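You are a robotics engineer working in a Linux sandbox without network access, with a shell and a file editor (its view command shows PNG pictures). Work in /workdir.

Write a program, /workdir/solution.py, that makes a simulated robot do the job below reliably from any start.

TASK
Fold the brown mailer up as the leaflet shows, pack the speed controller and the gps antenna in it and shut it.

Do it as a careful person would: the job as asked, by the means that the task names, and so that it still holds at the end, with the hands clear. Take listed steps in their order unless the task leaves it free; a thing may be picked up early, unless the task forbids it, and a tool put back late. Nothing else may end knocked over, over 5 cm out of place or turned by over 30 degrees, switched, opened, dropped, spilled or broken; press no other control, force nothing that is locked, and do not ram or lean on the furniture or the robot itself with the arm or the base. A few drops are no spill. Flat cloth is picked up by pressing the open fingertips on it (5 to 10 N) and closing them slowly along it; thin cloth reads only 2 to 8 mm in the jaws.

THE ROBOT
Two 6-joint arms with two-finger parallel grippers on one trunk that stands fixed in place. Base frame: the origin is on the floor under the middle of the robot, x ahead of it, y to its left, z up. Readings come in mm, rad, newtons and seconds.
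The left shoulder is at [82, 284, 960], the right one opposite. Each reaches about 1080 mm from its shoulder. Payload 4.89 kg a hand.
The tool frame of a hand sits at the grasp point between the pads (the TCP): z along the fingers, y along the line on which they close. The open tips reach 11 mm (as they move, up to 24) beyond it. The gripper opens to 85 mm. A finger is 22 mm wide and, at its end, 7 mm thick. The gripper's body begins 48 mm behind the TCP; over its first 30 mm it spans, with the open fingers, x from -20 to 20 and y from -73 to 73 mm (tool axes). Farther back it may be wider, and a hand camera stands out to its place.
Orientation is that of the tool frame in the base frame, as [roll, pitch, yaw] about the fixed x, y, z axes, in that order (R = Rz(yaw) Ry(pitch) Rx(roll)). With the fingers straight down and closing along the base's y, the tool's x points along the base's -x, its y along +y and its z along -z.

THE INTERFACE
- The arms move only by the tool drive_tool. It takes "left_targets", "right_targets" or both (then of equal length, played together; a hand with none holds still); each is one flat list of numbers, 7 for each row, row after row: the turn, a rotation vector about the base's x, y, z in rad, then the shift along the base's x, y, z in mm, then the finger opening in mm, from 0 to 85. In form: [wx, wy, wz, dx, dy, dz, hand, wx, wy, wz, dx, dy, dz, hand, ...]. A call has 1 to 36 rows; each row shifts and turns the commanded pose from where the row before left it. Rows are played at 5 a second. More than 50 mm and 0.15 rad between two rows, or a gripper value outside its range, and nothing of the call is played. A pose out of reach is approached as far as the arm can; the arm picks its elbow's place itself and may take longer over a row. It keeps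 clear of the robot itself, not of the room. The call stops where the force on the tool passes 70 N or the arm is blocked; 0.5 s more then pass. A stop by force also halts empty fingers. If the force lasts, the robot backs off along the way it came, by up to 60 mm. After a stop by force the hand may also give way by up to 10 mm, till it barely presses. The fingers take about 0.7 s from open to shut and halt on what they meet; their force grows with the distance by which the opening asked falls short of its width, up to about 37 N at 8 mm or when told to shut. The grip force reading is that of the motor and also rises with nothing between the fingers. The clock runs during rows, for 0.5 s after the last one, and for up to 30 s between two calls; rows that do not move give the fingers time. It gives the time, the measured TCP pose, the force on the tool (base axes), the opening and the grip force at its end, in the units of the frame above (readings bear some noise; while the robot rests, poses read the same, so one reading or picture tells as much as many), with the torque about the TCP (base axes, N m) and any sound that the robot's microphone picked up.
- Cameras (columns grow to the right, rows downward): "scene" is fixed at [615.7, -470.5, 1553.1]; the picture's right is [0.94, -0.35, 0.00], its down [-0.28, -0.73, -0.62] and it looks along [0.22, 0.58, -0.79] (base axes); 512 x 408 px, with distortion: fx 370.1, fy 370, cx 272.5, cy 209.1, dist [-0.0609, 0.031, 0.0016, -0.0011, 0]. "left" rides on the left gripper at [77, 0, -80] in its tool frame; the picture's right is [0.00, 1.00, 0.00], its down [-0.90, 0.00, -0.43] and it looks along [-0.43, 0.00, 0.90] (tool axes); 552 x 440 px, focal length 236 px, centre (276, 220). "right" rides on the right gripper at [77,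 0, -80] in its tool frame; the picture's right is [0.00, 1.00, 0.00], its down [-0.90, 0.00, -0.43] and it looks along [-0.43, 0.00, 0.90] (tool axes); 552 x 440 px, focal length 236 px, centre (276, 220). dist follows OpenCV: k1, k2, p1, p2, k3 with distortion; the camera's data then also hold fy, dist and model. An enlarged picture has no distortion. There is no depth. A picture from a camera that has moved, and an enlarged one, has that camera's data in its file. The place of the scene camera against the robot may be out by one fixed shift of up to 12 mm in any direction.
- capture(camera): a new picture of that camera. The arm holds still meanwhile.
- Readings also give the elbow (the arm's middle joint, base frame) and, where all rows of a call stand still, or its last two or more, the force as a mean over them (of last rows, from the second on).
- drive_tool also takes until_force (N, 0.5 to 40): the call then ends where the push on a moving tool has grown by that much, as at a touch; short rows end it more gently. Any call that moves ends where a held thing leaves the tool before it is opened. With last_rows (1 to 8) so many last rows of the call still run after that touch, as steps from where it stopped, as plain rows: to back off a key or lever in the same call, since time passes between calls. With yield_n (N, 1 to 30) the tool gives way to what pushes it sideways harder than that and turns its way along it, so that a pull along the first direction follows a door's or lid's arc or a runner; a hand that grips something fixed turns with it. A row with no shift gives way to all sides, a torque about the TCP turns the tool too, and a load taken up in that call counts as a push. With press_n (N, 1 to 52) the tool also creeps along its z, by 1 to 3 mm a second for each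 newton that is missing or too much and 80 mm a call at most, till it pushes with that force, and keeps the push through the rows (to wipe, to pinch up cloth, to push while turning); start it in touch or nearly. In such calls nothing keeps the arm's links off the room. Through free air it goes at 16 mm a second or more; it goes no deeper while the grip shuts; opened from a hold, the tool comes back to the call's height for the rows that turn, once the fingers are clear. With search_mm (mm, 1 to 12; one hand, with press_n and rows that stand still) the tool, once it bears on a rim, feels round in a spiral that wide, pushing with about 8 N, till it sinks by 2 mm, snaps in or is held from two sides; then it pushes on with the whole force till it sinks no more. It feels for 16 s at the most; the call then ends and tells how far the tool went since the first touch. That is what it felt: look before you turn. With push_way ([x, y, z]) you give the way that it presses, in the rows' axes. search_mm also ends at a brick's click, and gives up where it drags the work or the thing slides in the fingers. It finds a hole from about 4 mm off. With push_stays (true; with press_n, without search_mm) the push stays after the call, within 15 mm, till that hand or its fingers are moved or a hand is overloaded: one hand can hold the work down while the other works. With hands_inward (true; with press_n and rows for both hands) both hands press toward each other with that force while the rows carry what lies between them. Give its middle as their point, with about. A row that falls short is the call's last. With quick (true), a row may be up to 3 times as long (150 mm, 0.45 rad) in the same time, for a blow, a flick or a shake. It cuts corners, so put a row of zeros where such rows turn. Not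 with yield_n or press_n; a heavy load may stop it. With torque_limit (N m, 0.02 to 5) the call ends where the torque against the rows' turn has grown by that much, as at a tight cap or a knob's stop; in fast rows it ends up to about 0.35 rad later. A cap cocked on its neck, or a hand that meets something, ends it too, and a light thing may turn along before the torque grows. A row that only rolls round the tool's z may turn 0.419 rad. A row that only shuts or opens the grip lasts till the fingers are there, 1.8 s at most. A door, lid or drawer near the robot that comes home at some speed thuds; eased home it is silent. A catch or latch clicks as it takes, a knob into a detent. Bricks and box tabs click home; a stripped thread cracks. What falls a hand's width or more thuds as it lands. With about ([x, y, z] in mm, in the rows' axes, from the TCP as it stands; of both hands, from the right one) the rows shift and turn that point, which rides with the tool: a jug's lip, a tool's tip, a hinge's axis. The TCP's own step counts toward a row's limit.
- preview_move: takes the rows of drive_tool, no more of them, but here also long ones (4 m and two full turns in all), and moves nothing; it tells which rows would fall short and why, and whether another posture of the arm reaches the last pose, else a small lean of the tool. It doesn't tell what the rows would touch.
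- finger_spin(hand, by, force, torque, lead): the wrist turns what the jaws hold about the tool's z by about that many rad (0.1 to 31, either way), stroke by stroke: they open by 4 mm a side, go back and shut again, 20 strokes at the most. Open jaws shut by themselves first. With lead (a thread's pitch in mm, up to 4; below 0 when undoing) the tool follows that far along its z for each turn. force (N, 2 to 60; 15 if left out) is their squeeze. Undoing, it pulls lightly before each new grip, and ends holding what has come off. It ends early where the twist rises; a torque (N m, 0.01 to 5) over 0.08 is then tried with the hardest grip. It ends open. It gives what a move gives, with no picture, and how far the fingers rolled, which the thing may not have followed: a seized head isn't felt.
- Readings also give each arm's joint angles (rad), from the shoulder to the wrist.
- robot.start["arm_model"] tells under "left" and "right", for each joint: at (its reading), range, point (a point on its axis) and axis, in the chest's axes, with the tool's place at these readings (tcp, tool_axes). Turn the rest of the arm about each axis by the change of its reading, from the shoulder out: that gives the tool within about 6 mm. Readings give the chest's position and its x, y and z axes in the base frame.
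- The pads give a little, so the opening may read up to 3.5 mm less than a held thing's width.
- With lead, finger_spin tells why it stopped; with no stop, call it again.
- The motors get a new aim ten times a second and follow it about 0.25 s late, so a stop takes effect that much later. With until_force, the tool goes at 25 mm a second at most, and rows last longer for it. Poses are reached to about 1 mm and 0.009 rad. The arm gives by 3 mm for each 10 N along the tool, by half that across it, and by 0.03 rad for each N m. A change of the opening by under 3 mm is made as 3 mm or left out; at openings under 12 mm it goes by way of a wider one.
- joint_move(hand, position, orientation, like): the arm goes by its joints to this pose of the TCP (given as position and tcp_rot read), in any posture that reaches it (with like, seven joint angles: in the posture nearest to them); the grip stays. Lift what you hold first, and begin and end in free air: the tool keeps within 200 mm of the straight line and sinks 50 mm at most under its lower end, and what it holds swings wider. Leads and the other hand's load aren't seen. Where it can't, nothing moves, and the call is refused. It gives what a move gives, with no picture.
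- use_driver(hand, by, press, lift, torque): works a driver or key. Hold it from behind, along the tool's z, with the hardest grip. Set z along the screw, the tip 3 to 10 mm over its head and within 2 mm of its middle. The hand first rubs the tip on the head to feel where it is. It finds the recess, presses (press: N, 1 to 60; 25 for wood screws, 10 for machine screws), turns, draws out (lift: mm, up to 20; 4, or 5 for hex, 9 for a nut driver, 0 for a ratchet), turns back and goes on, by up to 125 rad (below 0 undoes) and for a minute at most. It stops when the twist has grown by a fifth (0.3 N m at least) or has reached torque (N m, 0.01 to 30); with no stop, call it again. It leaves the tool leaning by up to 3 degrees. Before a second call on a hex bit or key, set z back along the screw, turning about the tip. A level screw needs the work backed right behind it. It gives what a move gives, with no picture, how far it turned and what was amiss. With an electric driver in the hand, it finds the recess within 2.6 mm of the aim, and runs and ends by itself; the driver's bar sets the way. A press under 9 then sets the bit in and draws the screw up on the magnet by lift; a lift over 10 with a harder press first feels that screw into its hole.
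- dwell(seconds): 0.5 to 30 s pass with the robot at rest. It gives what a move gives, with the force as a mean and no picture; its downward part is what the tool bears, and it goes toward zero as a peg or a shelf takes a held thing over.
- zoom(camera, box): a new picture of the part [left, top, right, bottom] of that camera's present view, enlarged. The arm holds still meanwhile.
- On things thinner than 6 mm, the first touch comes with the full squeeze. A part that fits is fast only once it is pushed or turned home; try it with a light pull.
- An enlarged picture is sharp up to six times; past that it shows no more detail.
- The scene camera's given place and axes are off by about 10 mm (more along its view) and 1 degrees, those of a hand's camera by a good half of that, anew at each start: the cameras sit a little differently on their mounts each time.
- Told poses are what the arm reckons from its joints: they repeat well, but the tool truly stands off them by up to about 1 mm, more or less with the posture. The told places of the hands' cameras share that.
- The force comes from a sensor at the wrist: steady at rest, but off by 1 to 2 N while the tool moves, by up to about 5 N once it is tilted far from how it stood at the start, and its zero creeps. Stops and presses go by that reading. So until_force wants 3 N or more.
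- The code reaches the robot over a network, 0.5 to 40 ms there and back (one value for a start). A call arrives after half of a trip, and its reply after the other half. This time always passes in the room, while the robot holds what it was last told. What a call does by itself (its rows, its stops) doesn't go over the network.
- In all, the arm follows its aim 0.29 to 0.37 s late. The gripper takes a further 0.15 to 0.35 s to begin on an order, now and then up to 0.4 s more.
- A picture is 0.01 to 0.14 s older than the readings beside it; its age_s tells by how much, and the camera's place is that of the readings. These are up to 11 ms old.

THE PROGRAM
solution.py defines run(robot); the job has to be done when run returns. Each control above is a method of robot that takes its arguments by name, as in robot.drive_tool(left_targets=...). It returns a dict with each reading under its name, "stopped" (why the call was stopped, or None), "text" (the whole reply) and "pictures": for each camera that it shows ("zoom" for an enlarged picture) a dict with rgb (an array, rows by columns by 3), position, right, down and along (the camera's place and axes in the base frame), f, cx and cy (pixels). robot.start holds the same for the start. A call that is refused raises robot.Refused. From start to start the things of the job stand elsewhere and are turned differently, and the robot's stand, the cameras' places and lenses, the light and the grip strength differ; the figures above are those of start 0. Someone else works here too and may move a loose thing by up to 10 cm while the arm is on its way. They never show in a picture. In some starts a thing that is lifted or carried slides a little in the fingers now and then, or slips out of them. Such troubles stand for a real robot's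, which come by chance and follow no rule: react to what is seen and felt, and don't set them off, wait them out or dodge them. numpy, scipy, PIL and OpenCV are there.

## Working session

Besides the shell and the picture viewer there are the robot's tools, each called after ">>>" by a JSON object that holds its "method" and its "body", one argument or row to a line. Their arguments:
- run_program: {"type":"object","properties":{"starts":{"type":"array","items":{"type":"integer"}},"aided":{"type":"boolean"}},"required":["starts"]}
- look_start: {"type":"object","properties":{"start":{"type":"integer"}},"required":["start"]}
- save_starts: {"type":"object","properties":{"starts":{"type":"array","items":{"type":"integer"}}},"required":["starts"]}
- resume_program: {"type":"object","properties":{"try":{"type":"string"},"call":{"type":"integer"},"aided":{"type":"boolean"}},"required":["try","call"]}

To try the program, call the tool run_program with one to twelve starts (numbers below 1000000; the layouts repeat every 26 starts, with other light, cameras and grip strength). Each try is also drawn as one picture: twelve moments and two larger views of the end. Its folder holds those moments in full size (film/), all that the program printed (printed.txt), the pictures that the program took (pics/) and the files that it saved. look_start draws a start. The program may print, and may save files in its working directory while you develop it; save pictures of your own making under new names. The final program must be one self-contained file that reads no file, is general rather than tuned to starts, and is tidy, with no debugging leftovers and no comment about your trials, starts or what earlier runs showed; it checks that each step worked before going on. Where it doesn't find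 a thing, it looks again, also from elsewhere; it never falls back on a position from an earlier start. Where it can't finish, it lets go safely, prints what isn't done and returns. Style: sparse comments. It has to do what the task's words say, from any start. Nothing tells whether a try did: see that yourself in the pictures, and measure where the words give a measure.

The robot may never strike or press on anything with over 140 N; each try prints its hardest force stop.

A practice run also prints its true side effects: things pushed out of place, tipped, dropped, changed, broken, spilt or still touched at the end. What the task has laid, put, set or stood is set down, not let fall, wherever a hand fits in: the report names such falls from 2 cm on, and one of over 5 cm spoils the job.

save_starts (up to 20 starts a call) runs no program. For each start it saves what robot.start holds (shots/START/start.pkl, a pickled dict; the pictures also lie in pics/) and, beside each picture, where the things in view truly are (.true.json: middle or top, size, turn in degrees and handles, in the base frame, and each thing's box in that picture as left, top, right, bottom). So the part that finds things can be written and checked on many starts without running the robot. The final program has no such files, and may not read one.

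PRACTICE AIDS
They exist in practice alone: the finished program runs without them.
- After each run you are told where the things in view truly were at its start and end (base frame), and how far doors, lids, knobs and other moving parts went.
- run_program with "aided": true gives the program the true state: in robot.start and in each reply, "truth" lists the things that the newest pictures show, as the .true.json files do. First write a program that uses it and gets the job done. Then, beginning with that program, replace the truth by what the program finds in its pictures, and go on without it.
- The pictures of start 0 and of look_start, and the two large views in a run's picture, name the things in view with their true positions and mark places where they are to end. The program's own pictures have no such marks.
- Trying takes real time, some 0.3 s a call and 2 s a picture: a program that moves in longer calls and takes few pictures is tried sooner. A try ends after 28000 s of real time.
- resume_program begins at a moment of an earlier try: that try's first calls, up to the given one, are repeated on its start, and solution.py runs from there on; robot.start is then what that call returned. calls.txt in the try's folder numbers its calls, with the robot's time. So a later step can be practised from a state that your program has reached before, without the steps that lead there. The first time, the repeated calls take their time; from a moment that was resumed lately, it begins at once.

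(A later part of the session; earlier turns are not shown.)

```bash
cd /workdir; ls -R runs/003_start21; cat runs/003_start21/calls.txt; cat runs/003_start21/printed.txt | head -5
```

```text
runs/003_start21:
calls.txt
film
film.png
pics
printed.txt
solution.py

runs/003_start21/film:
00_0s.png
01_0s.png
02_0s.png
03_0s.png
04_0s.png
05_0s.png
06_0s.png
07_0s.png
08_0s.png
09_0s.png
10_0s.png
11_0s.png

runs/003_start21/pics:
000_left.json
000_left.png
000_right.json
000_right.png
000_scene.json
000_scene.png
001_zoom.json
001_zoom.png
002_zoom.json
002_zoom.png
003_scene.json
003_scene.png
1 0.0 s zoom
2 0.1 s zoom
3 0.1 s capture
2.23 times; it has an f, cx and cy of its own {'position': array([ 289.5, -720.8, 1737. ]), 'right': array([ 0.7866, -0.6175,  0.    ]), 'down': array([-0.4637, -0.5906, -0.6605]), 'along': array([ 0.4079,  0.5195, -0.7508]), 'f': 1194.3, 'cx': 34.8, 'cy': 452.1, 'age_s': 0.03} (410, 512, 3)
dict_keys(['stopped', 'text', 'taken', 'truth', 'pictures'])
taken
{'name': 'brown mailer', 'centre': [763.0, -111.0, 741.0], 'size': [166.0, 103.0, 3.0], 'yaw': -99.0, 'tilt': 0, 'foot_top_z': [740.0, 743.0]}
{'name': 'speed controller', 'centre': [878.0, 175.0, 748.0], 'size': [79.0, 38.0, 16.0], 'yaw': -142.0, 'tilt': 0, 'foot_top_z': [740.0, 756.0]}
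```

View /workdir/runs/003_start21/film.png

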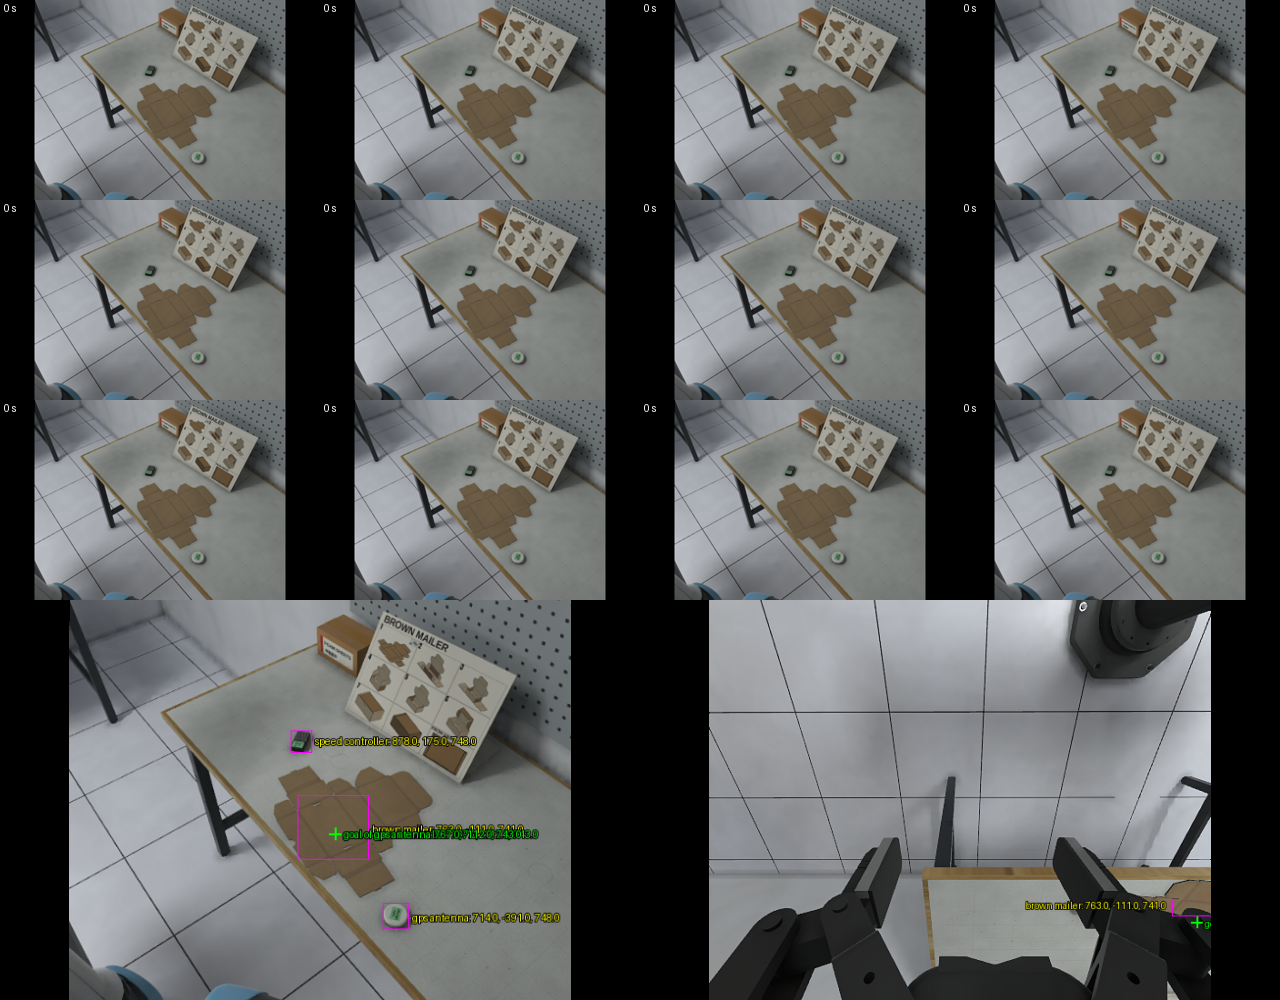

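```bash
cd /workdir; cat > solution.py <<'E'
import numpy as np
from scipy.spatial.transform import Rotation as Rot
def run(robot):
    for b in [[305,15,385,80],[335,45,415,110],[370,55,450,120],[285,50,365,115],[315,70,395,135],[355,85,435,150],[270,85,350,150],[300,105,380,170],[340,125,420,190]]:
        robot.zoom(camera='scene', box=b)
E
```

```text
(no output)
```

>>> {"method": "run_program", "body": {
  "starts": [21]
}}

```text
start 21: the program ran to its end; ended at 0 s after 9 calls; force stops 0; side effects: none; picture: runs/004_start21/film.png
truly, at the start (base frame, mm): brown mailer middle [763.0, -111.0, 741.0], turned -99.0 degrees; speed controller middle [878.0, 175.0, 748.0], turned -142.0 degrees; brown mailer inside top [767.0, -112.0, 743.0], turned -99.0 degrees; gps antenna middle [714.0, -391.0, 748.0], turned 34.0 degrees
truly, at the end (base frame, mm): brown mailer middle [763.0, -111.0, 741.0], turned -99.0 degrees; speed controller middle [878.0, 175.0, 748.0], turned -142.0 degrees; brown mailer inside top [767.0, -112.0, 743.0], turned -99.0 degrees; gps antenna middle [714.0, -391.0, 748.0], turned 34.0 degrees
```

```bash
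cd /workdir; cat > tmp/mont.py <<'E'
import sys
from PIL import Image, ImageDraw
out=sys.argv[1]; n=int(sys.argv[2]); fs=sys.argv[3:]
ims=[Image.open(f).convert('RGB') for f in fs]
W=max(i.width for i in ims);H=max(i.height for i in ims)
o=Image.new('RGB',(W*n,H*((len(ims)+n-1)//n)))
for i,im in enumerate(ims):
    ImageDraw.Draw(im).text((4,4),fs[i].split('/')[-1],fill=(255,0,0))
    o.paste(im,((i%n)*W,(i//n)*H))
o.save(out)
E
python3 tmp/mont.py tmp/a.png 3 runs/004_start21/pics/*zoom.png
```

```text
(no output)
```

View /workdir/tmp/a.png

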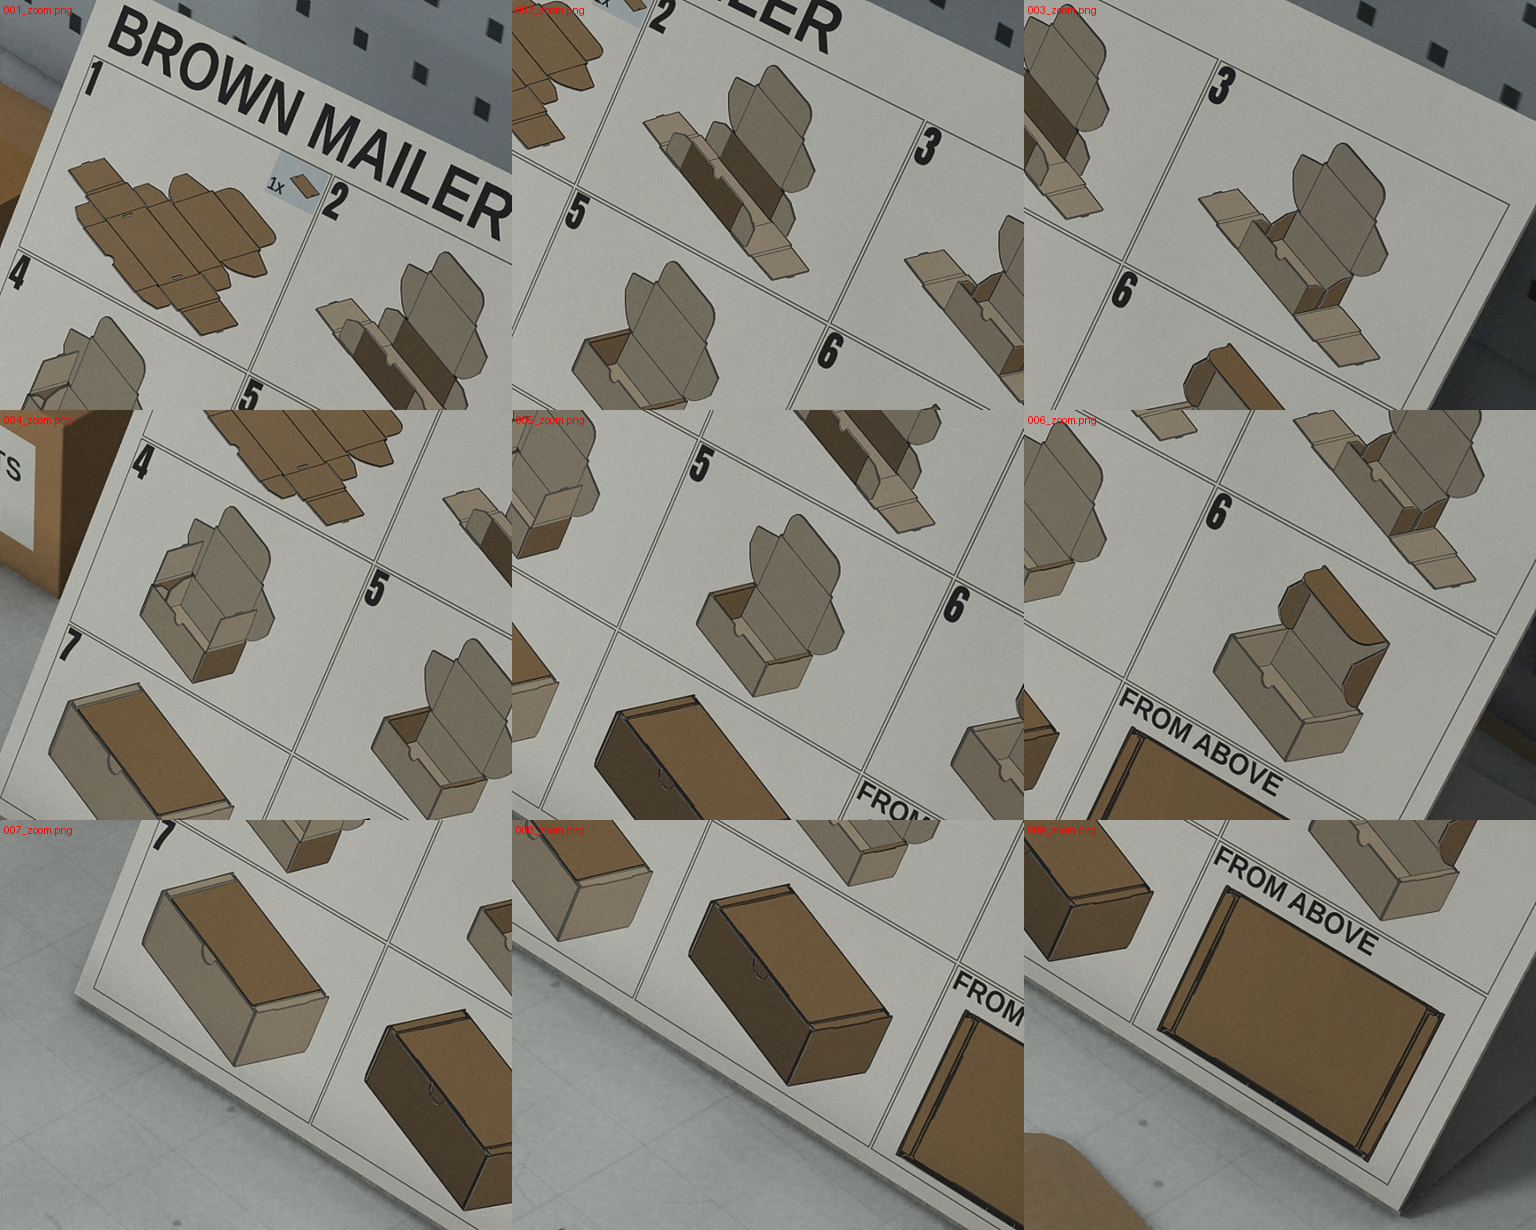

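```bash
cd /workdir; cat > tmp/g.py <<'E'
import json, numpy as np, collections
acc=collections.defaultdict(list)
for s in range(26):
    th={}
    for c in ['scene','left','right']:
        for t in json.load(open(f'shots/{s}/pics/000_{c}.true.json'))['things']: th[t['name']]=t
    m=th['brown mailer']; a=np.radians(m['yaw']); R=np.array([[np.cos(a),-np.sin(a),0],[np.sin(a),np.cos(a),0],[0,0,1]]); c=np.array(m['centre'])
    print(s,len(th),end='; ')
    for n,t in th.items():
        if 'pivot' in t:
            acc[n].append(np.r_[R.T@(np.array(t['centre'])-c),R.T@(np.array(t['pivot'])-c),R.T@np.array(t['axis']),R.T@(np.array(t['handles'][0])-c) if 'handles' in t else [0,0,0], t['now'],t['shut_open']])
        elif 'top' in t: acc[n].append(R.T@(np.array(t['top'])-c))
np.set_printoptions(precision=1,suppress=True,linewidth=200)
print()
for n,v in acc.items(): print(n,len(v),np.mean(v,0))
E
python3 tmp/g.py
```

```text
0 16; 1 16; 2 16; 3 14; 4 13; 5 16; 6 16; 7 14; 8 15; 9 16; 10 12; 11 14; 12 15; 13 16; 14 16; 15 16; 16 16; 17 16; 18 16; 19 15; 20 12; 21 4; 22 16; 23 16; 24 16; 25 13; 
brown mailer inside 26 [-0.   4.1  2. ]
brown mailer right front ear 21 [102.6 -79.6   0.   79.8 -81.7   0.    0.   -1.    0.  119.5 -75.6   0.    0.   90.    0. ]
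brown mailer front wall 22 [  0.  -80.6   0.    0.1 -51.5   0.   -1.   -0.    0.    0.    0.    0.    0.   90.    0. ]
brown mailer right outer wall 19 [113.    0.    0.   83.3   0.1   0.    0.   -1.    0.    0.    0.    0.    0.   90.    0. ]
brown mailer right wall top 19 [145.9   0.2   0.  142.3   0.2   0.    0.   -1.    0.    0.    0.    0.    0.   90.    0. ]
brown mailer right inner wall 18 [177.9   0.    0.  149.    0.1   0.    0.   -1.    0.  199.1  -0.    0.    0.   90.    0. ]
brown mailer left front ear 22 [-102.1  -79.9    0.   -79.8  -81.9    0.    -0.     1.     0.  -119.2  -76.     0.     0.    90.     0. ]
brown mailer right back ear 17 [102.2  79.8   0.   79.8  82.    0.    0.   -1.    0.  119.3  76.1   0.    0.   90.    0. ]
brown mailer left outer wall 20 [-113.    -0.4    0.   -83.3   -0.2    0.    -0.     1.     0.     0.     0.     0.     0.    90.     0. ]
brown mailer back wall 18 [-0.1 81.2  0.  -0.  51.6  0.   1.   0.   0.   0.   0.   0.   0.  90.   0. ]
brown mailer left wall top 19 [-145.8   -0.2    0.  -142.3   -0.3    0.    -0.     1.     0.     0.     0.     0.     0.    90.     0. ]
brown mailer left inner wall 20 [-177.8   -0.5    0.  -149.    -0.3    0.    -0.     1.     0.  -199.2   -0.5    0.     0.    90.     0. ]
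brown mailer left back ear 16 [-102.8   79.4    0.   -80.2   81.5    0.    -0.     1.     0.  -119.7   75.4    0.     0.    90.     0. ]
brown mailer left lid wing 12 [ -93.9  160.4    0.   -72.3  158.6    0.    -0.     1.     0.  -114.5  170.6    0.     0.    90.     0. ]
brown mailer lid 13 [ -0.5 160.6   0.   -0.2 110.4   0.    1.    0.    0.    0.    0.    0.    0.   90.    0. ]
brown mailer right lid wing 14 [ 93.4 161.    0.   71.9 159.    0.    0.   -1.    0.  113.8 171.    0.    0.   90.    0. ]
brown mailer tuck flap 7 [ -0.8 236.2   0.   -0.7 210.2   0.    1.    0.    0.   -1.1 254.4   0.    0.   90.    0. ]
```

```bash
cd /workdir; python3 -c "
import cv2, scipy, numpy; print(cv2.__version__, scipy.__version__, numpy.__version__)
try:
    import matplotlib; print('mpl')
except Exception as e: print(e)
"; which gcc g++ cc; free -g
mkdir -p dev; cat > dev/lib.py <<'E'
import numpy as np, cv2, pickle
from scipy.spatial.transform import Rotation as Rot
np.set_printoptions(precision=1, suppress=True, linewidth=200)
A=lambda *v: np.array(v,float)
def Rz(d): return Rot.from_euler('z',d,degrees=True).as_matrix()
def Ry(d): return Rot.from_euler('y',d,degrees=True).as_matrix()
def Rx(d): return Rot.from_euler('x',d,degrees=True).as_matrix()
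DOWN=np.diag([-1.,1,-1])
SH={'right front ear':'rfe','front wall':'FW','right outer wall':'row','right wall top':'rwt','right inner wall':'riw','left front ear':'lfe','right back ear':'rbe','left outer wall':'low','back wall':'BW','left wall top':'lwt','left inner wall':'liw','left back ear':'lbe','left lid wing':'lw','lid':'LID','right lid wing':'rw','tuck flap':'TF'}
class Bot:
    def __init__(s,robot):
        s.r=robot; s.p={}; s.R={}; s.w={}; s.n=0; s.last=robot.start; s.truth={}
        s.note(robot.start)
        for h in ('left','right'): s.sync(h); s.w[h]=min(85.,max(0.,robot.start[h+'_width']))
    def note(s,r):
        if 'left_position' in r: s.last=r
        for t in r.get('truth',[]) or []: s.truth[t['name'].replace('brown mailer ','')]=t
    def sync(s,h):
        s.p[h]=A(*s.last[h+'_position']); s.R[h]=Rot.from_euler('xyz',s.last[h+'_tcp_rot']).as_matrix()
    def call(s,name,**k):
        r=getattr(s.r,name)(**k); s.n+=1; s.note(r); return r
    def path(s,step=40,turn=0.13,**kw):
        "left=[(p,R,w),...], right=[...]"
        way={h:kw.pop(h) for h in ('left','right') if h in kw}
        n=max(len(v) for v in way.values())
        rows={h:[] for h in way}; poses={h:[] for h in way}
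        cur={h:(s.p[h],s.R[h],s.w[h]) for h in way}
        for i in range(n):
            seg={}; k=1
            for h,v in way.items():
                t=v[min(i,len(v)-1)]
                t=tuple(c if x is None else x for x,c in zip(t,cur[h]))
                d=np.asarray(t[0],float)-cur[h][0]; rv=Rot.from_matrix(t[1]@cur[h][1].T).as_rotvec()
                k=max(k,int(np.ceil(np.linalg.norm(d)/step-1e-6)),int(np.ceil(np.linalg.norm(rv)/turn-1e-6)))
                seg[h]=(d,rv,t)
            for h,(d,rv,t) in seg.items():
                for j in range(1,k+1):
                    w=cur[h][2]+(t[2]-cur[h][2])*j/k
                    rows[h].append([*(rv/k),*(d/k),w])
                    poses[h].append((cur[h][0]+d*j/k,Rot.from_rotvec(rv*j/k).as_matrix()@cur[h][1],w))
                cur[h]=(np.asarray(t[0],float),t[1],t[2])
        N=len(next(iter(rows.values())))
        for a in range(0,N,36):
            r=s.call('drive_tool',**{h+'_targets':[float(x) for row in rows[h][a:a+36] for x in row] for h in way},**kw)
            for h in way: s.p[h],s.R[h],s.w[h]=poses[h][min(N,a+36)-1]
            if r['stopped']:
                print('  STOP:',r['stopped'])
                for h in way: s.sync(h)
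                break
        return r
    def go(s,h,p=None,R=None,w=None,**kw): return s.path(**{h:[(p,R,w)]},**kw)
    def rel(s,h,d,**kw): return s.go(h,s.p[h]+A(*d),**kw)
    def grip(s,h,w): return s.go(h,w=w)
    def rep(s,tag='',hs=('left','right')):
        L=s.last; o=f'[{s.n}] t={L["time_s"]} {tag}'
        for h in hs:
            e=Rot.from_matrix(Rot.from_euler('xyz',L[h+'_tcp_rot']).as_matrix()@s.R[h].T).as_rotvec()
            o+=f' | {h[0]} p={A(*L[h+"_position"])} err={A(*L[h+"_position"])-s.p[h]} {np.degrees(np.linalg.norm(e)):.1f}d F={A(*L[h+"_wrist_force"])} w={L[h+"_width"]}/{L[h+"_finger_force"]}'
        snd=[l for l in L['text'].split('\n') if 'sound' in l.lower() or 'heard' in l.lower()]
        print(o,*snd)
    def ang(s,r=None):
        r=r or s.last
        T={t['name'].replace('brown mailer ',''):t for t in r.get('truth',[]) or []}
        m=T.get('brown mailer')
        print('     ',(m['centre'],m['yaw'],m['tilt']) if m else None,' '.join(f'{SH[k]}={T[k]["now"]:.0f}' for k in SH if k in T))
    def cap(s,c='scene'):
        r=s.call('capture',camera=c); s.ang(r); return r['pictures'][c]
    def zoom(s,c,box):
        r=s.call('zoom',camera=c,box=[float(b) for b in box]); s.ang(r); return r['pictures']['zoom']
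    def look(s,p,size=300,c='scene'):
        cam=s.r.start['pictures'][c] if c in s.r.start.get('pictures',{}) else s.scene
        d=A(*p)-cam['position']; z=d@cam['along']; u=cam['cx']+cam['f']*(d@cam['right'])/z; v=cam['cy']+cam['f']*(d@cam['down'])/z
        r=size/2*cam['f']/z; r=max(r,43)
        u=np.clip(u,r,512-r); v=np.clip(v,r*.8,408-r*.8)
        return s.zoom(c,[u-r,v-r*.8,u+r,v+r*.8])
    def frame(s):
        m=s.truth['brown mailer']; return A(m['centre'][0],m['centre'][1],740),Rz(m['yaw'])
E
cat > dev/b.sh <<'E'
#!/bin/bash
cd /workdir; cat dev/lib.py "$@" > solution.py; python3 -c "import ast;ast.parse(open('solution.py').read())"
E
chmod +x dev/b.sh
cat > dev/e1.py <<'E'
def run(robot):
    b=Bot(robot); c,M=b.frame()
    r=b.go('right',c+A(80,0,300),Ry(25)@DOWN); print(r['text']); print(r.keys()); print(r['pictures'].keys()); b.ang()
    b.go('right',c+A(200,0,250),Ry(25)@DOWN); b.rep()
    b.cap('right')
    b.go('right',c+A(120,0,200),Ry(25)@DOWN); b.rep()
    b.cap('right')
    b.go('right',c+A(140,-100,140),Ry(25)@DOWN); b.cap('right')
    b.go('right',c+A(160,100,140),Ry(25)@DOWN); b.cap('right')
    b.go('right',c+A(250,-20,140),Ry(25)@DOWN); b.cap('right')
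    b.go('right',c+A(0,0,50),DOWN,0); b.rep()
    b.look(c,200)
    r=b.rel('right',(0,0,-40),until_force=4,step=5); b.rep(); print(r['text'])
    b.rel('right',(0,0,-2)); b.rep()
    b.rel('right',(0,0,-2)); b.rep()
    b.rel('right',(0,0,0)); b.rep()
    b.rel('right',(20,0,0),step=5); b.rep(); b.cap()
    b.go('right',R=Rz(20)@DOWN); b.rep(); b.cap()
    b.rel('right',(0,0,20)); b.rep()
    b.look(c,200)
E
dev/b.sh dev/e1.py
```

```text
4.12.0 1.16.1 2.3.5
No module named 'matplotlib'
               total        used        free      shared  buff/cache   available
Mem:               3           0           3           0           0           3
Swap:              0           0           0
which: no gcc in (/usr/local/sbin:/usr/local/bin:/usr/sbin:/usr/bin:/sbin:/bin)
which: no g++ in (/usr/local/sbin:/usr/local/bin:/usr/sbin:/usr/bin:/sbin:/bin)
which: no cc in (/usr/local/sbin:/usr/local/bin:/usr/sbin:/usr/bin:/sbin:/bin)
```

>>> {"method": "run_program", "body": {
  "starts": [21],
  "aided": true
}}

```text
start 21: the program ran to its end; ended at 22 s after 23 calls; force stops 0; side effects: none; picture: runs/005_start21/film.png
truly, at the start (base frame, mm): brown mailer middle [763.0, -111.0, 741.0], turned -99.0 degrees; speed controller middle [878.0, 175.0, 748.0], turned -142.0 degrees; brown mailer inside top [767.0, -112.0, 743.0], turned -99.0 degrees; gps antenna middle [714.0, -391.0, 748.0], turned 34.0 degrees
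truly, at the end (base frame, mm): brown mailer middle [763.0, -111.0, 741.0], turned -99.0 degrees; speed controller middle [878.0, 175.0, 748.0], turned -142.0 degrees; brown mailer inside top [767.0, -112.0, 743.0], turned -99.0 degrees; gps antenna middle [714.0, -391.0, 748.0], turned 34.0 degrees; brown mailer right front ear middle [669.0, -200.0, 741.0], turned to -0.0 degrees (shut 90.0, open 0.0); brown mailer front wall middle [683.0, -99.0, 741.0], turned to 0.0 degrees (shut 90.0, open 0.0); brown mailer right outer wall middle [745.0, -223.0, 741.0], turned to -0.0 degrees (shut 90.0, open 0.0); brown mailer right wall top middle [740.0, -256.0, 741.0], turned to -0.0 degrees (shut 90.0, open 0.0); brown mailer right inner wall middle [735.0, -287.0, 741.0], turned to -0.0 degrees (shut 90.0, open 0.0); brown mailer left front ear middle [700.0, 2.0, 741.0], turned to -0.0 degrees (shut 90.0, open 0.0); brown mailer right back ear middle [826.0, -225.0, 741.0], turned to 0.0 degrees (shut 90.0, open 0.0); brown mailer back wall middle [843.0, -124.0, 741.0], turned to -0.0 degrees (shut 90.0, open 0.0); brown mailer left outer wall middle [781.0, 0.0, 741.0], turned to -0.0 degrees (shut 90.0, open 0.0); brown mailer left wall top middle [786.0, 33.0, 741.0], turned to -0.0 degrees (shut 90.0, open 0.0); brown mailer left back ear middle [858.0, -23.0, 741.0], turned to 0.0 degrees (shut 90.0, open 0.0); brown mailer left inner wall middle [791.0, 64.0, 741.0], turned to -0.0 degrees (shut 90.0, open 0.0)
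truly, parts that move: brown mailer right outer wall turns from 90 (shut) to 0 (open) degrees: -0 at the start, -0 to -0 on the way, -0 at the end; brown mailer right back ear turns from 90 (shut) to 0 (open) degrees: 0 at the start, 0 to 0 on the way, 0 at the end; brown mailer back wall turns from 90 (shut) to 0 (open) degrees: -0 at the start, -0 to -0 on the way, -0 at the end; brown mailer right wall top turns from 90 (shut) to 0 (open) degrees: -0 at the start, -0 to -0 on the way, -0 at the end; brown mailer right front ear turns from 90 (shut) to 0 (open) degrees: -0 at the start, -0 to -0 on the way, -0 at the end; brown mailer right inner wall turns from 90 (shut) to 0 (open) degrees: -0 at the start, -0 to -0 on the way, -0 at the end; brown mailer front wall turns from 90 (shut) to 0 (open) degrees: 0 at the start, 0 to 0 on the way, 0 at the end; brown mailer right lid wing turns from 90 (shut) to 0 (open) degrees: 0 at the start, 0 to 0 on the way, 0 at the end
wt=-0 riw=-0 lfe=-0 rbe=0 low=-0 BW=-0 lwt=-0 liw=-0 lbe=0
[14] t=16.3  | l p=[ 419.3  564.8 1127.8] err=[-0.1  0.   0.1] 0.0d F=[-1.   0.1 -0.5] w=85.3/0.0 | r p=[ 585.1 -179.   790.2] err=[-177.9  -68.    40.2] 3.2d F=[ 0.3 -0.3 -0.6] w=0.0/22.0
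time_s: 16.3
left_position: [419.3, 564.8, 1127.8]
left_tcp_rot: [3.141, 0.0, -3.142]
left_wrist_force: [-1.0, 0.1, -0.5]
left_ft_torque: [-0.02, -0.16, 0.03]
left_width: 85.3
left_finger_force: 0.0
left_joint angles: [-0.737, -0.307, 0.0, 1.866, 1.56, 1.571, -0.737]
left_elbow: [-31.1, 327.9, 1365.1]
right_position: [585.1, -179.0, 790.2]
right_tcp_rot: [3.14, 0.056, -3.142]
right_wrist_force: [0.3, -0.3, -0.6]
right_ft_torque: [0.06, 0.04, 0.03]
right_width: 0.0
right_finger_force: 22.0
right_joint angles: [0.201, 0.503, 0.0, 1.965, 2.52, 1.58, 0.199]
right_elbow: [259.2, -372.1, 1333.1]
right joints allow a turn about the tool's z of: [2.793, -3.142]
chest position: [-0.1, 0.0, 959.7]
chest axes: [[1.0, 0.0, 0.0], [0.0, 1.0, 0.0], [0.0, 0.0, 1.0]]
[15] t=17.2  | l p=[ 419.2  564.8 1127.9] err=[-0.2  0.   0.2] 0.0d F=[-0.8 -0.1 -0.1] w=85.3/0.1 | r p=[ 585.1 -179.1  788.6] err=[-177.9  -68.1   40.6] 3.2d F=[0.5 0.1 0.1] w=0.0/22.7
[16] t=18.0  | l p=[ 419.2  564.8 1127.9] err=[-0.2  0.   0.2] 0.0d F=[-1.1  0.2 -0.2] w=85.3/0.0 | r p=[ 585.1 -179.2  786.7] err=[-177.9  -68.2   40.7] 3.2d F=[ 0.1 -0.1  0. ] w=0.0/22.6
[17] t=18.8  | l p=[ 419.3  564.8 1127.8] err=[-0.1  0.   0.1] 0.0d F=[-0.7  0.1 -0.5] w=85.3/0.1 | r p=[ 585.1 -179.2  786.6] err=[-177.9  -68.2   40.6] 3.2d F=[ 0.1  0.  -0.1] w=0.0/22.7
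[18] t=20.3  | l p=[ 419.2  564.8 1127.9] err=[-0.2  0.   0.2] 0.0d F=[-0.9  0.  -0.1] w=85.3/0.2 | r p=[ 605.5 -178.9  786.6] err=[-177.5  -67.9   40.6] 3.2d F=[ 0.1 -0.4 -0.5] w=0.0/22.4
      ([763.0, -111.0, 741.0], -99.0, 0) rfe=-0 FW=0 row=-0 rwt=-0 riw=-0 lfe=-0 rbe=0 low=-0 BW=-0 lwt=-0 liw=-0 lbe=0
[20] t=21.6  | l p=[ 419.3  564.8 1127.8] err=[-0.1  0.   0.1] 0.0d F=[-0.7  0.1 -0.3] w=85.3/0.1 | r p=[ 605.4 -178.9  786.5] err=[-177.6  -67.9   40.5] 3.2d F=[ 0.1  0.2 -0.2] w=0.0/22.4
      ([763.0, -111.0, 741.0], -99.0, 0) rfe=-0 FW=0 row=-0 rwt=-0 riw=-0 lfe=-0 rbe=0 low=-0 BW=-0 lwt=-0 liw=-0 lbe=0
[22] t=22.4  | l p=[ 419.3  564.8 1127.8] err=[-0.1  0.   0.1] 0.0d F=[-0.7  0.  -0.4] w=85.3/0.1 | r p=[ 605.4 -178.9  806.8] err=[-177.6  -67.9   40.8] 3.2d F=[ 0.3  0.  -0.9] w=0.0/22.3
      ([763.0, -111.0, 741.0], -99.0, 0) rfe=-0 FW=0 row=-0 rwt=-0 riw=-0 lfe=-0 rbe=0 low=-0 BW=-0 lwt=-0 liw=-0 lbe=0
```

```bash
cd /workdir; d=$(ls -d runs/* | tail -1); cat $d/printed.txt; ls $d/pics
```

```text
time_s: 4.2
left_position: [419.2, 564.8, 1127.7]
left_tcp_rot: [3.141, 0.0, -3.142]
left_wrist_force: [-0.9, 0.3, 0.2]
left_ft_torque: [-0.05, -0.14, 0.03]
left_width: 85.3
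left_finger_force: 0.1
left_joint angles: [-0.737, -0.307, 0.0, 1.868, 1.56, 1.571, -0.737]
left_elbow: [-30.9, 329.0, 1365.1]
right_position: [783.8, -178.7, 1032.8]
right_tcp_rot: [-3.138, -0.377, -3.14]
right_wrist_force: [-0.1, -1.8, 0.0]
right_ft_torque: [0.26, 0.06, -0.1]
right_width: 85.3
right_finger_force: 0.0
right_joint angles: [0.131, 1.112, 0.0, 0.077, 0.813, 1.527, 0.12]
right_elbow: [437.1, -363.1, 1148.1]
right hand out of reach, approached as far as the arm can: row 17 (row 17: joint 3 at its end (1 is at the shoulder); short by 14.0 mm and 0.017 rad)
right joints allow a turn about the tool's z of: [2.793, -3.142]
chest position: [-0.2, 0.0, 959.7]
chest axes: [[1.0, 0.0001, 0.0001], [-0.0001, 1.0, 0.0], [-0.0001, 0.0, 1.0]]
dict_keys(['stopped', 'text', 'time_s', 'left_position', 'left_tcp_rot', 'left_wrist_force', 'left_ft_torque', 'left_width', 'left_finger_force', 'left_joint angles', 'left_elbow', 'right_position', 'right_tcp_rot', 'right_wrist_force', 'right_ft_torque', 'right_width', 'right_finger_force', 'right_joint angles', 'right_elbow', 'right hand out of reach, approached as far as the arm can', "right joints allow a turn about the tool's z of", 'chest position', 'chest axes', 'truth', 'pictures'])
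dict_keys([])
      ([763.0, -111.0, 741.0], -99.0, 0) rfe=-0 FW=0 row=-0 rwt=-0 riw=-0 lfe=-0 rbe=0 low=-0 BW=-0 lbe=0 LID=-0 rw=0
[2] t=5.1  | l p=[ 419.5  564.7 1127.6] err=[ 0.1 -0.1 -0.1] 0.0d F=[ 0.   0.4 -0.2] w=85.3/0.1 | r p=[ 785.5 -178.7 1031.1] err=[-177.5  -67.7   41.1] 3.4d F=[ 0.4 -1.4 -0.8] w=85.3/0.0
      ([763.0, -111.0, 741.0], -99.0, 0) rfe=-0 FW=0 row=-0 rwt=-0 riw=-0 lfe=-0 rbe=0 low=-0 BW=-0 lbe=0 LID=-0 rw=0
[4] t=6.5  | l p=[ 419.5  564.7 1127.6] err=[ 0.1 -0.1 -0.1] 0.0d F=[ 0.   0.5 -0.5] w=85.3/0.0 | r p=[ 705.2 -179.   981.2] err=[-177.8  -68.    41.2] 3.3d F=[ 0.5 -1.3 -0.6] w=85.3/0.1
      ([763.0, -111.0, 741.0], -99.0, 0) rfe=-0 FW=0 row=-0 rwt=-0 riw=-0 lfe=-0 rbe=0 low=-0 BW=-0 lbe=0 LID=-0 rw=0
      ([763.0, -111.0, 741.0], -99.0, 0) rfe=-0 FW=0 row=-0 rwt=-0 riw=-0 lfe=-0 rbe=0 low=-0 BW=-0 lbe=0 LID=-0 rw=0
      ([763.0, -111.0, 741.0], -99.0, 0) rfe=-0 FW=0 row=-0 rwt=-0 lfe=-0 rbe=0 low=-0 BW=-0 lwt=-0 liw=-0 lbe=0 LID=-0
      ([763.0, -111.0, 741.0], -99.0, 0) rfe=-0 FW=0 row=-0 rwt=-0 riw=-0 rbe=0 BW=-0 lbe=0 lw=0 LID=-0 rw=0 TF=-0
[12] t=14.1  | l p=[ 419.2  564.7 1127.8] err=[-0.2 -0.1  0.1] 0.0d F=[-1.2  0.  -0.5] w=85.3/0.0 | r p=[ 585.  -179.1  830.8] err=[-178.   -68.1   40.8] 3.3d F=[ 1.3 -0.1 -0.3] w=0.0/22.6
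      ([763.0, -111.0, 741.0], -99.0, 0) rfe=-0 FW=0 row=-0 rwt=-0 riw=-0 lfe=-0 rbe=0 low=-0 BW=-0 lwt=-0 liw=-0 lbe=0
[14] t=16.3  | l p=[ 419.3  564.8 1127.8] err=[-0.1  0.   0.1] 0.0d F=[-1.   0.1 -0.5] w=85.3/0.0 | r p=[ 585.1 -179.   790.2] err=[-177.9  -68.    40.2] 3.2d F=[ 0.3 -0.3 -0.6] w=0.0/22.0
time_s: 16.3
left_position: [419.3, 564.8, 1127.8]
left_tcp_rot: [3.141, 0.0, -3.142]
left_wrist_force: [-1.0, 0.1, -0.5]
left_ft_torque: [-0.02, -0.16, 0.03]
left_width: 85.3
left_finger_force: 0.0
left_joint angles: [-0.737, -0.307, 0.0, 1.866, 1.56, 1.571, -0.737]
left_elbow: [-31.1, 327.9, 1365.1]
right_position: [585.1, -179.0, 790.2]
right_tcp_rot: [3.14, 0.056, -3.142]
right_wrist_force: [0.3, -0.3, -0.6]
right_ft_torque: [0.06, 0.04, 0.03]
right_width: 0.0
right_finger_force: 22.0
right_joint angles: [0.201, 0.503, 0.0, 1.965, 2.52, 1.58, 0.199]
right_elbow: [259.2, -372.1, 1333.1]
right joints allow a turn about the tool's z of: [2.793, -3.142]
chest position: [-0.1, 0.0, 959.7]
chest axes: [[1.0, 0.0, 0.0], [0.0, 1.0, 0.0], [0.0, 0.0, 1.0]]
[15] t=17.2  | l p=[ 419.2  564.8 1127.9] err=[-0.2  0.   0.2] 0.0d F=[-0.8 -0.1 -0.1] w=85.3/0.1 | r p=[ 585.1 -179.1  788.6] err=[-177.9  -68.1   40.6] 3.2d F=[0.5 0.1 0.1] w=0.0/22.7
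[16] t=18.0  | l p=[ 419.2  564.8 1127.9] err=[-0.2  0.   0.2] 0.0d F=[-1.1  0.2 -0.2] w=85.3/0.0 | r p=[ 585.1 -179.2  786.7] err=[-177.9  -68.2   40.7] 3.2d F=[ 0.1 -0.1  0. ] w=0.0/22.6
[17] t=18.8  | l p=[ 419.3  564.8 1127.8] err=[-0.1  0.   0.1] 0.0d F=[-0.7  0.1 -0.5] w=85.3/0.1 | r p=[ 585.1 -179.2  786.6] err=[-177.9  -68.2   40.6] 3.2d F=[ 0.1  0.  -0.1] w=0.0/22.7
[18] t=20.3  | l p=[ 419.2  564.8 1127.9] err=[-0.2  0.   0.2] 0.0d F=[-0.9  0.  -0.1] w=85.3/0.2 | r p=[ 605.5 -178.9  786.6] err=[-177.5  -67.9   40.6] 3.2d F=[ 0.1 -0.4 -0.5] w=0.0/22.4
      ([763.0, -111.0, 741.0], -99.0, 0) rfe=-0 FW=0 row=-0 rwt=-0 riw=-0 lfe=-0 rbe=0 low=-0 BW=-0 lwt=-0 liw=-0 lbe=0
[20] t=21.6  | l p=[ 419.3  564.8 1127.8] err=[-0.1  0.   0.1] 0.0d F=[-0.7  0.1 -0.3] w=85.3/0.1 | r p=[ 605.4 -178.9  786.5] err=[-177.6  -67.9   40.5] 3.2d F=[ 0.1  0.2 -0.2] w=0.0/22.4
      ([763.0, -111.0, 741.0], -99.0, 0) rfe=-0 FW=0 row=-0 rwt=-0 riw=-0 lfe=-0 rbe=0 low=-0 BW=-0 lwt=-0 liw=-0 lbe=0
[22] t=22.4  | l p=[ 419.3  564.8 1127.8] err=[-0.1  0.   0.1] 0.0d F=[-0.7  0.  -0.4] w=85.3/0.1 | r p=[ 605.4 -178.9  806.8] err=[-177.6  -67.9   40.8] 3.2d F=[ 0.3  0.  -0.9] w=0.0/22.3
      ([763.0, -111.0, 741.0], -99.0, 0) rfe=-0 FW=0 row=-0 rwt=-0 riw=-0 lfe=-0 rbe=0 low=-0 BW=-0 lwt=-0 liw=-0 lbe=0
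000_left.json
000_left.png
000_right.json
000_right.png
000_scene.json
000_scene.png
004_right.json
004_right.png
006_right.json
006_right.png
008_right.json
008_right.png
010_right.json
010_right.png
013_right.json
013_right.png
015_zoom.json
015_zoom.png
022_scene.json
022_scene.png
024_scene.json
024_scene.png
026_zoom.json
026_zoom.png
```

```bash
cd /workdir; d=runs/005_start21/pics; python3 tmp/mont.py tmp/a.png 3 $d/004_right.png $d/006_right.png $d/008_right.png $d/010_right.png $d/013_right.png $d/022_scene.png
python3 - <<'E'
import pickle,numpy as np
for s in (0,1,5,21):
    m=pickle.load(open(f'/workdir/shots/{s}/start.pkl','rb'))['arm_model']
    for h in m:
        P=np.array(m[h]['point']);print(s,h,P[0],np.linalg.norm(np.diff(P,axis=0),axis=1).round(1),np.linalg.norm(P[-1]-m[h]['tcp']).round(1))
E
```

```text
0 left [ 60. 420.   0.] [138.    0.  444.7 392.  127.  141.3] 142.0
0 right [  60. -420.    0.] [138.    0.  444.7 392.  127.  141.5] 142.0
1 left [ 60. 420.   0.] [138.    0.  444.8 392.  127.  141.5] 142.0
1 right [  60. -420.    0.] [138.    0.  444.7 392.  127.1 141.5] 142.0
5 left [ 60. 420.   0.] [138.    0.  444.8 392.  127.  141.5] 142.0
5 right [  60. -420.    0.] [138.    0.  444.7 391.9 127.  141.4] 142.0
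21 left [ 60. 420.   0.] [138.    0.  444.7 392.1 127.  141.4] 142.0
21 right [  60. -420.    0.] [138.    0.  444.7 392.  127.  141.4] 142.1
```

View /workdir/tmp/a.png

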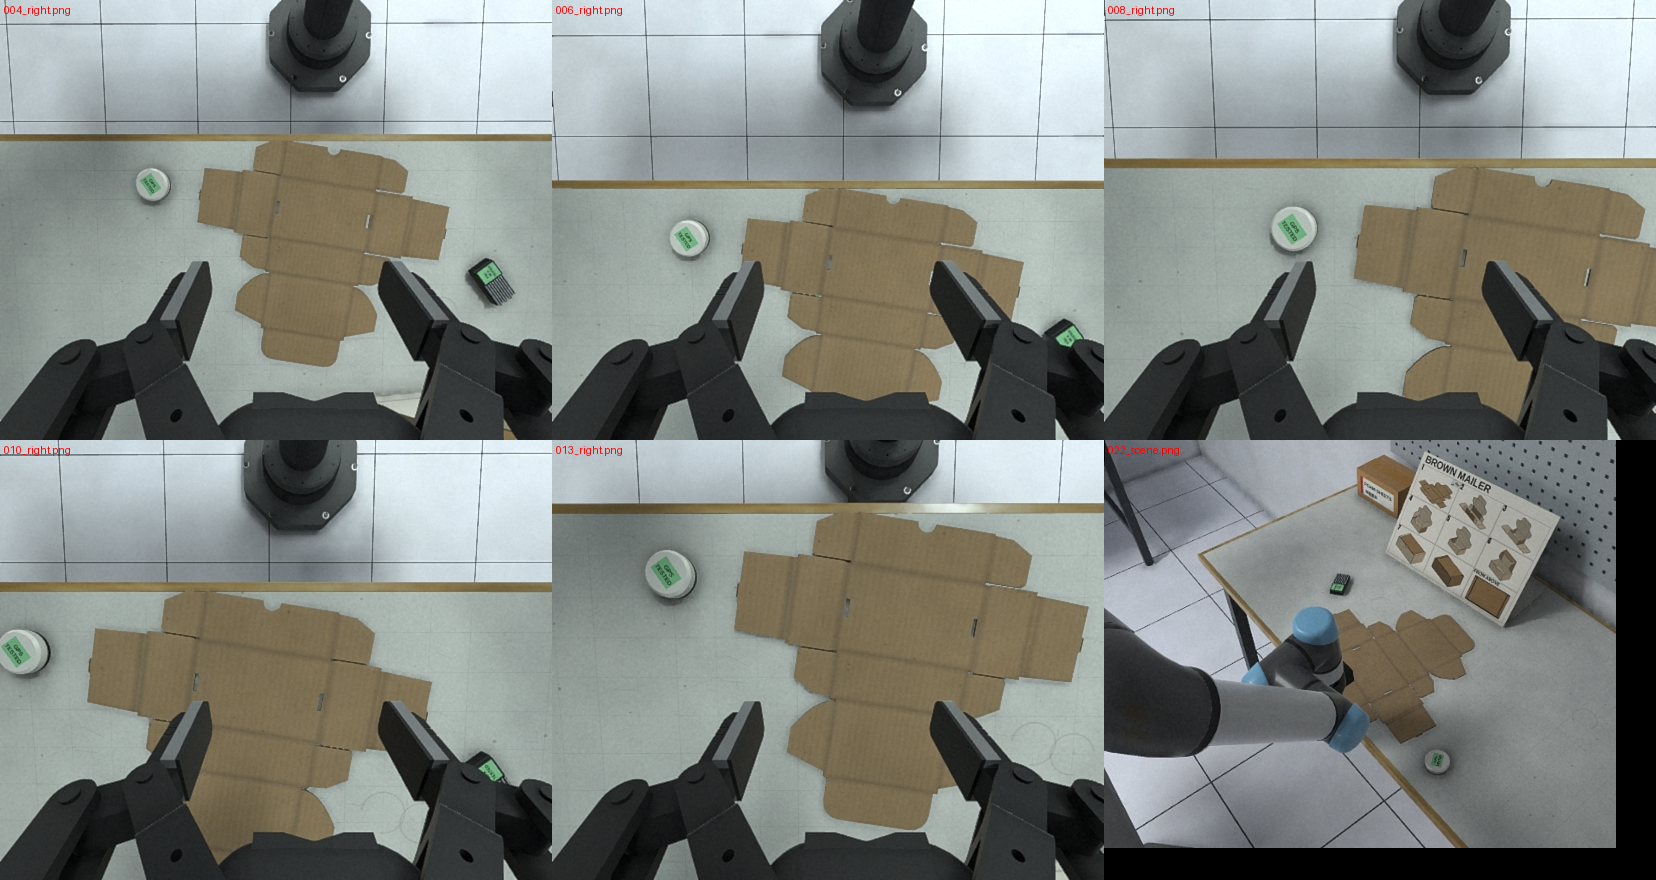

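```bash
cd /workdir; cat > dev/vis.py <<'E'
import numpy as np, cv2, json, pickle
from PIL import Image
def loadpic(f):
    c=json.load(open(f.replace('.png','.json'))); c={k:(np.array(v) if isinstance(v,list) else v) for k,v in c.items()}
    c['rgb']=np.array(Image.open(f).convert('RGB')); return c
def project(c,P):
    d=np.asarray(P,float)-c['position']; z=d@c['along']; x=d@c['right']/z; y=d@c['down']/z
    if 'dist' in c:
        k1,k2,p1,p2,k3=c['dist']; r2=x*x+y*y; g=1+k1*r2+k2*r2**2+k3*r2**3
        x,y=x*g+2*p1*x*y+p2*(r2+2*x*x), y*g+p1*(r2+2*y*y)+2*p2*x*y
    uv=np.stack([c['cx']+c['f']*x,c['cy']+c.get('fy',c['f'])*y],-1); uv[z<=0]=-1e4
    return uv
def rect(c,o,ex,ey,nx,ny):
    j,i=np.meshgrid(np.arange(nx),np.arange(ny))
    P=np.array(o)+j[...,None]*np.array(ex)+i[...,None]*np.array(ey)
    uv=project(c,P).astype(np.float32)
    return cv2.remap(c['rgb'],uv[...,0],uv[...,1],cv2.INTER_CUBIC)
E
cat > tmp/r.py <<'E'
import sys; sys.path.insert(0,'dev')
from vis import *
c=loadpic('runs/005_start21/pics/013_right.png')
a=np.radians(-99); ex=np.array([np.cos(a),np.sin(a),0]); ey=np.array([-np.sin(a),np.cos(a),0])
s=2.5
o=np.array([763,-111,743])-230*ex+280*ey
im=rect(c,o,ex/s,-ey/s,int(460*s),int(410*s))
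for x in range(-220,230,20):
    X=int((x+230)*s); cv2.line(im,(X,0),(X,8),(255,0,0)); cv2.putText(im,str(x),(X-12,20),0,.35,(255,0,0))
    for y in range(-120,280,20):
        Y=int((280-y)*s); cv2.circle(im,(X,Y),1,(0,0,255),-1)
        cv2.putText(im,str(y),(2,Y+4),0,.35,(255,0,0))
Image.fromarray(im).save('tmp/a.png')
ims=[]
for s in range(26):
    st=pickle.load(open(f'shots/{s}/start.pkl','rb')); c=st['pictures']['scene']
    im=rect(c,[1400,800,740],[0,-5,0],[-5,0,0],320,190)
    for x in (600,700,1000): cv2.line(im,(0,(1400-x)//5),(320,(1400-x)//5),(255,0,0))
    cv2.line(im,(160,0),(160,190),(255,0,0))
    cv2.putText(im,str(s),(2,14),0,.5,(255,255,0)); ims.append(im)
ims+= [ims[0]*0]*4
Image.fromarray(np.vstack([np.hstack(ims[i*5:i*5+5]) for i in range(6)])).save('tmp/b.png')
E
python3 tmp/r.py
```

```text
(no output)
```

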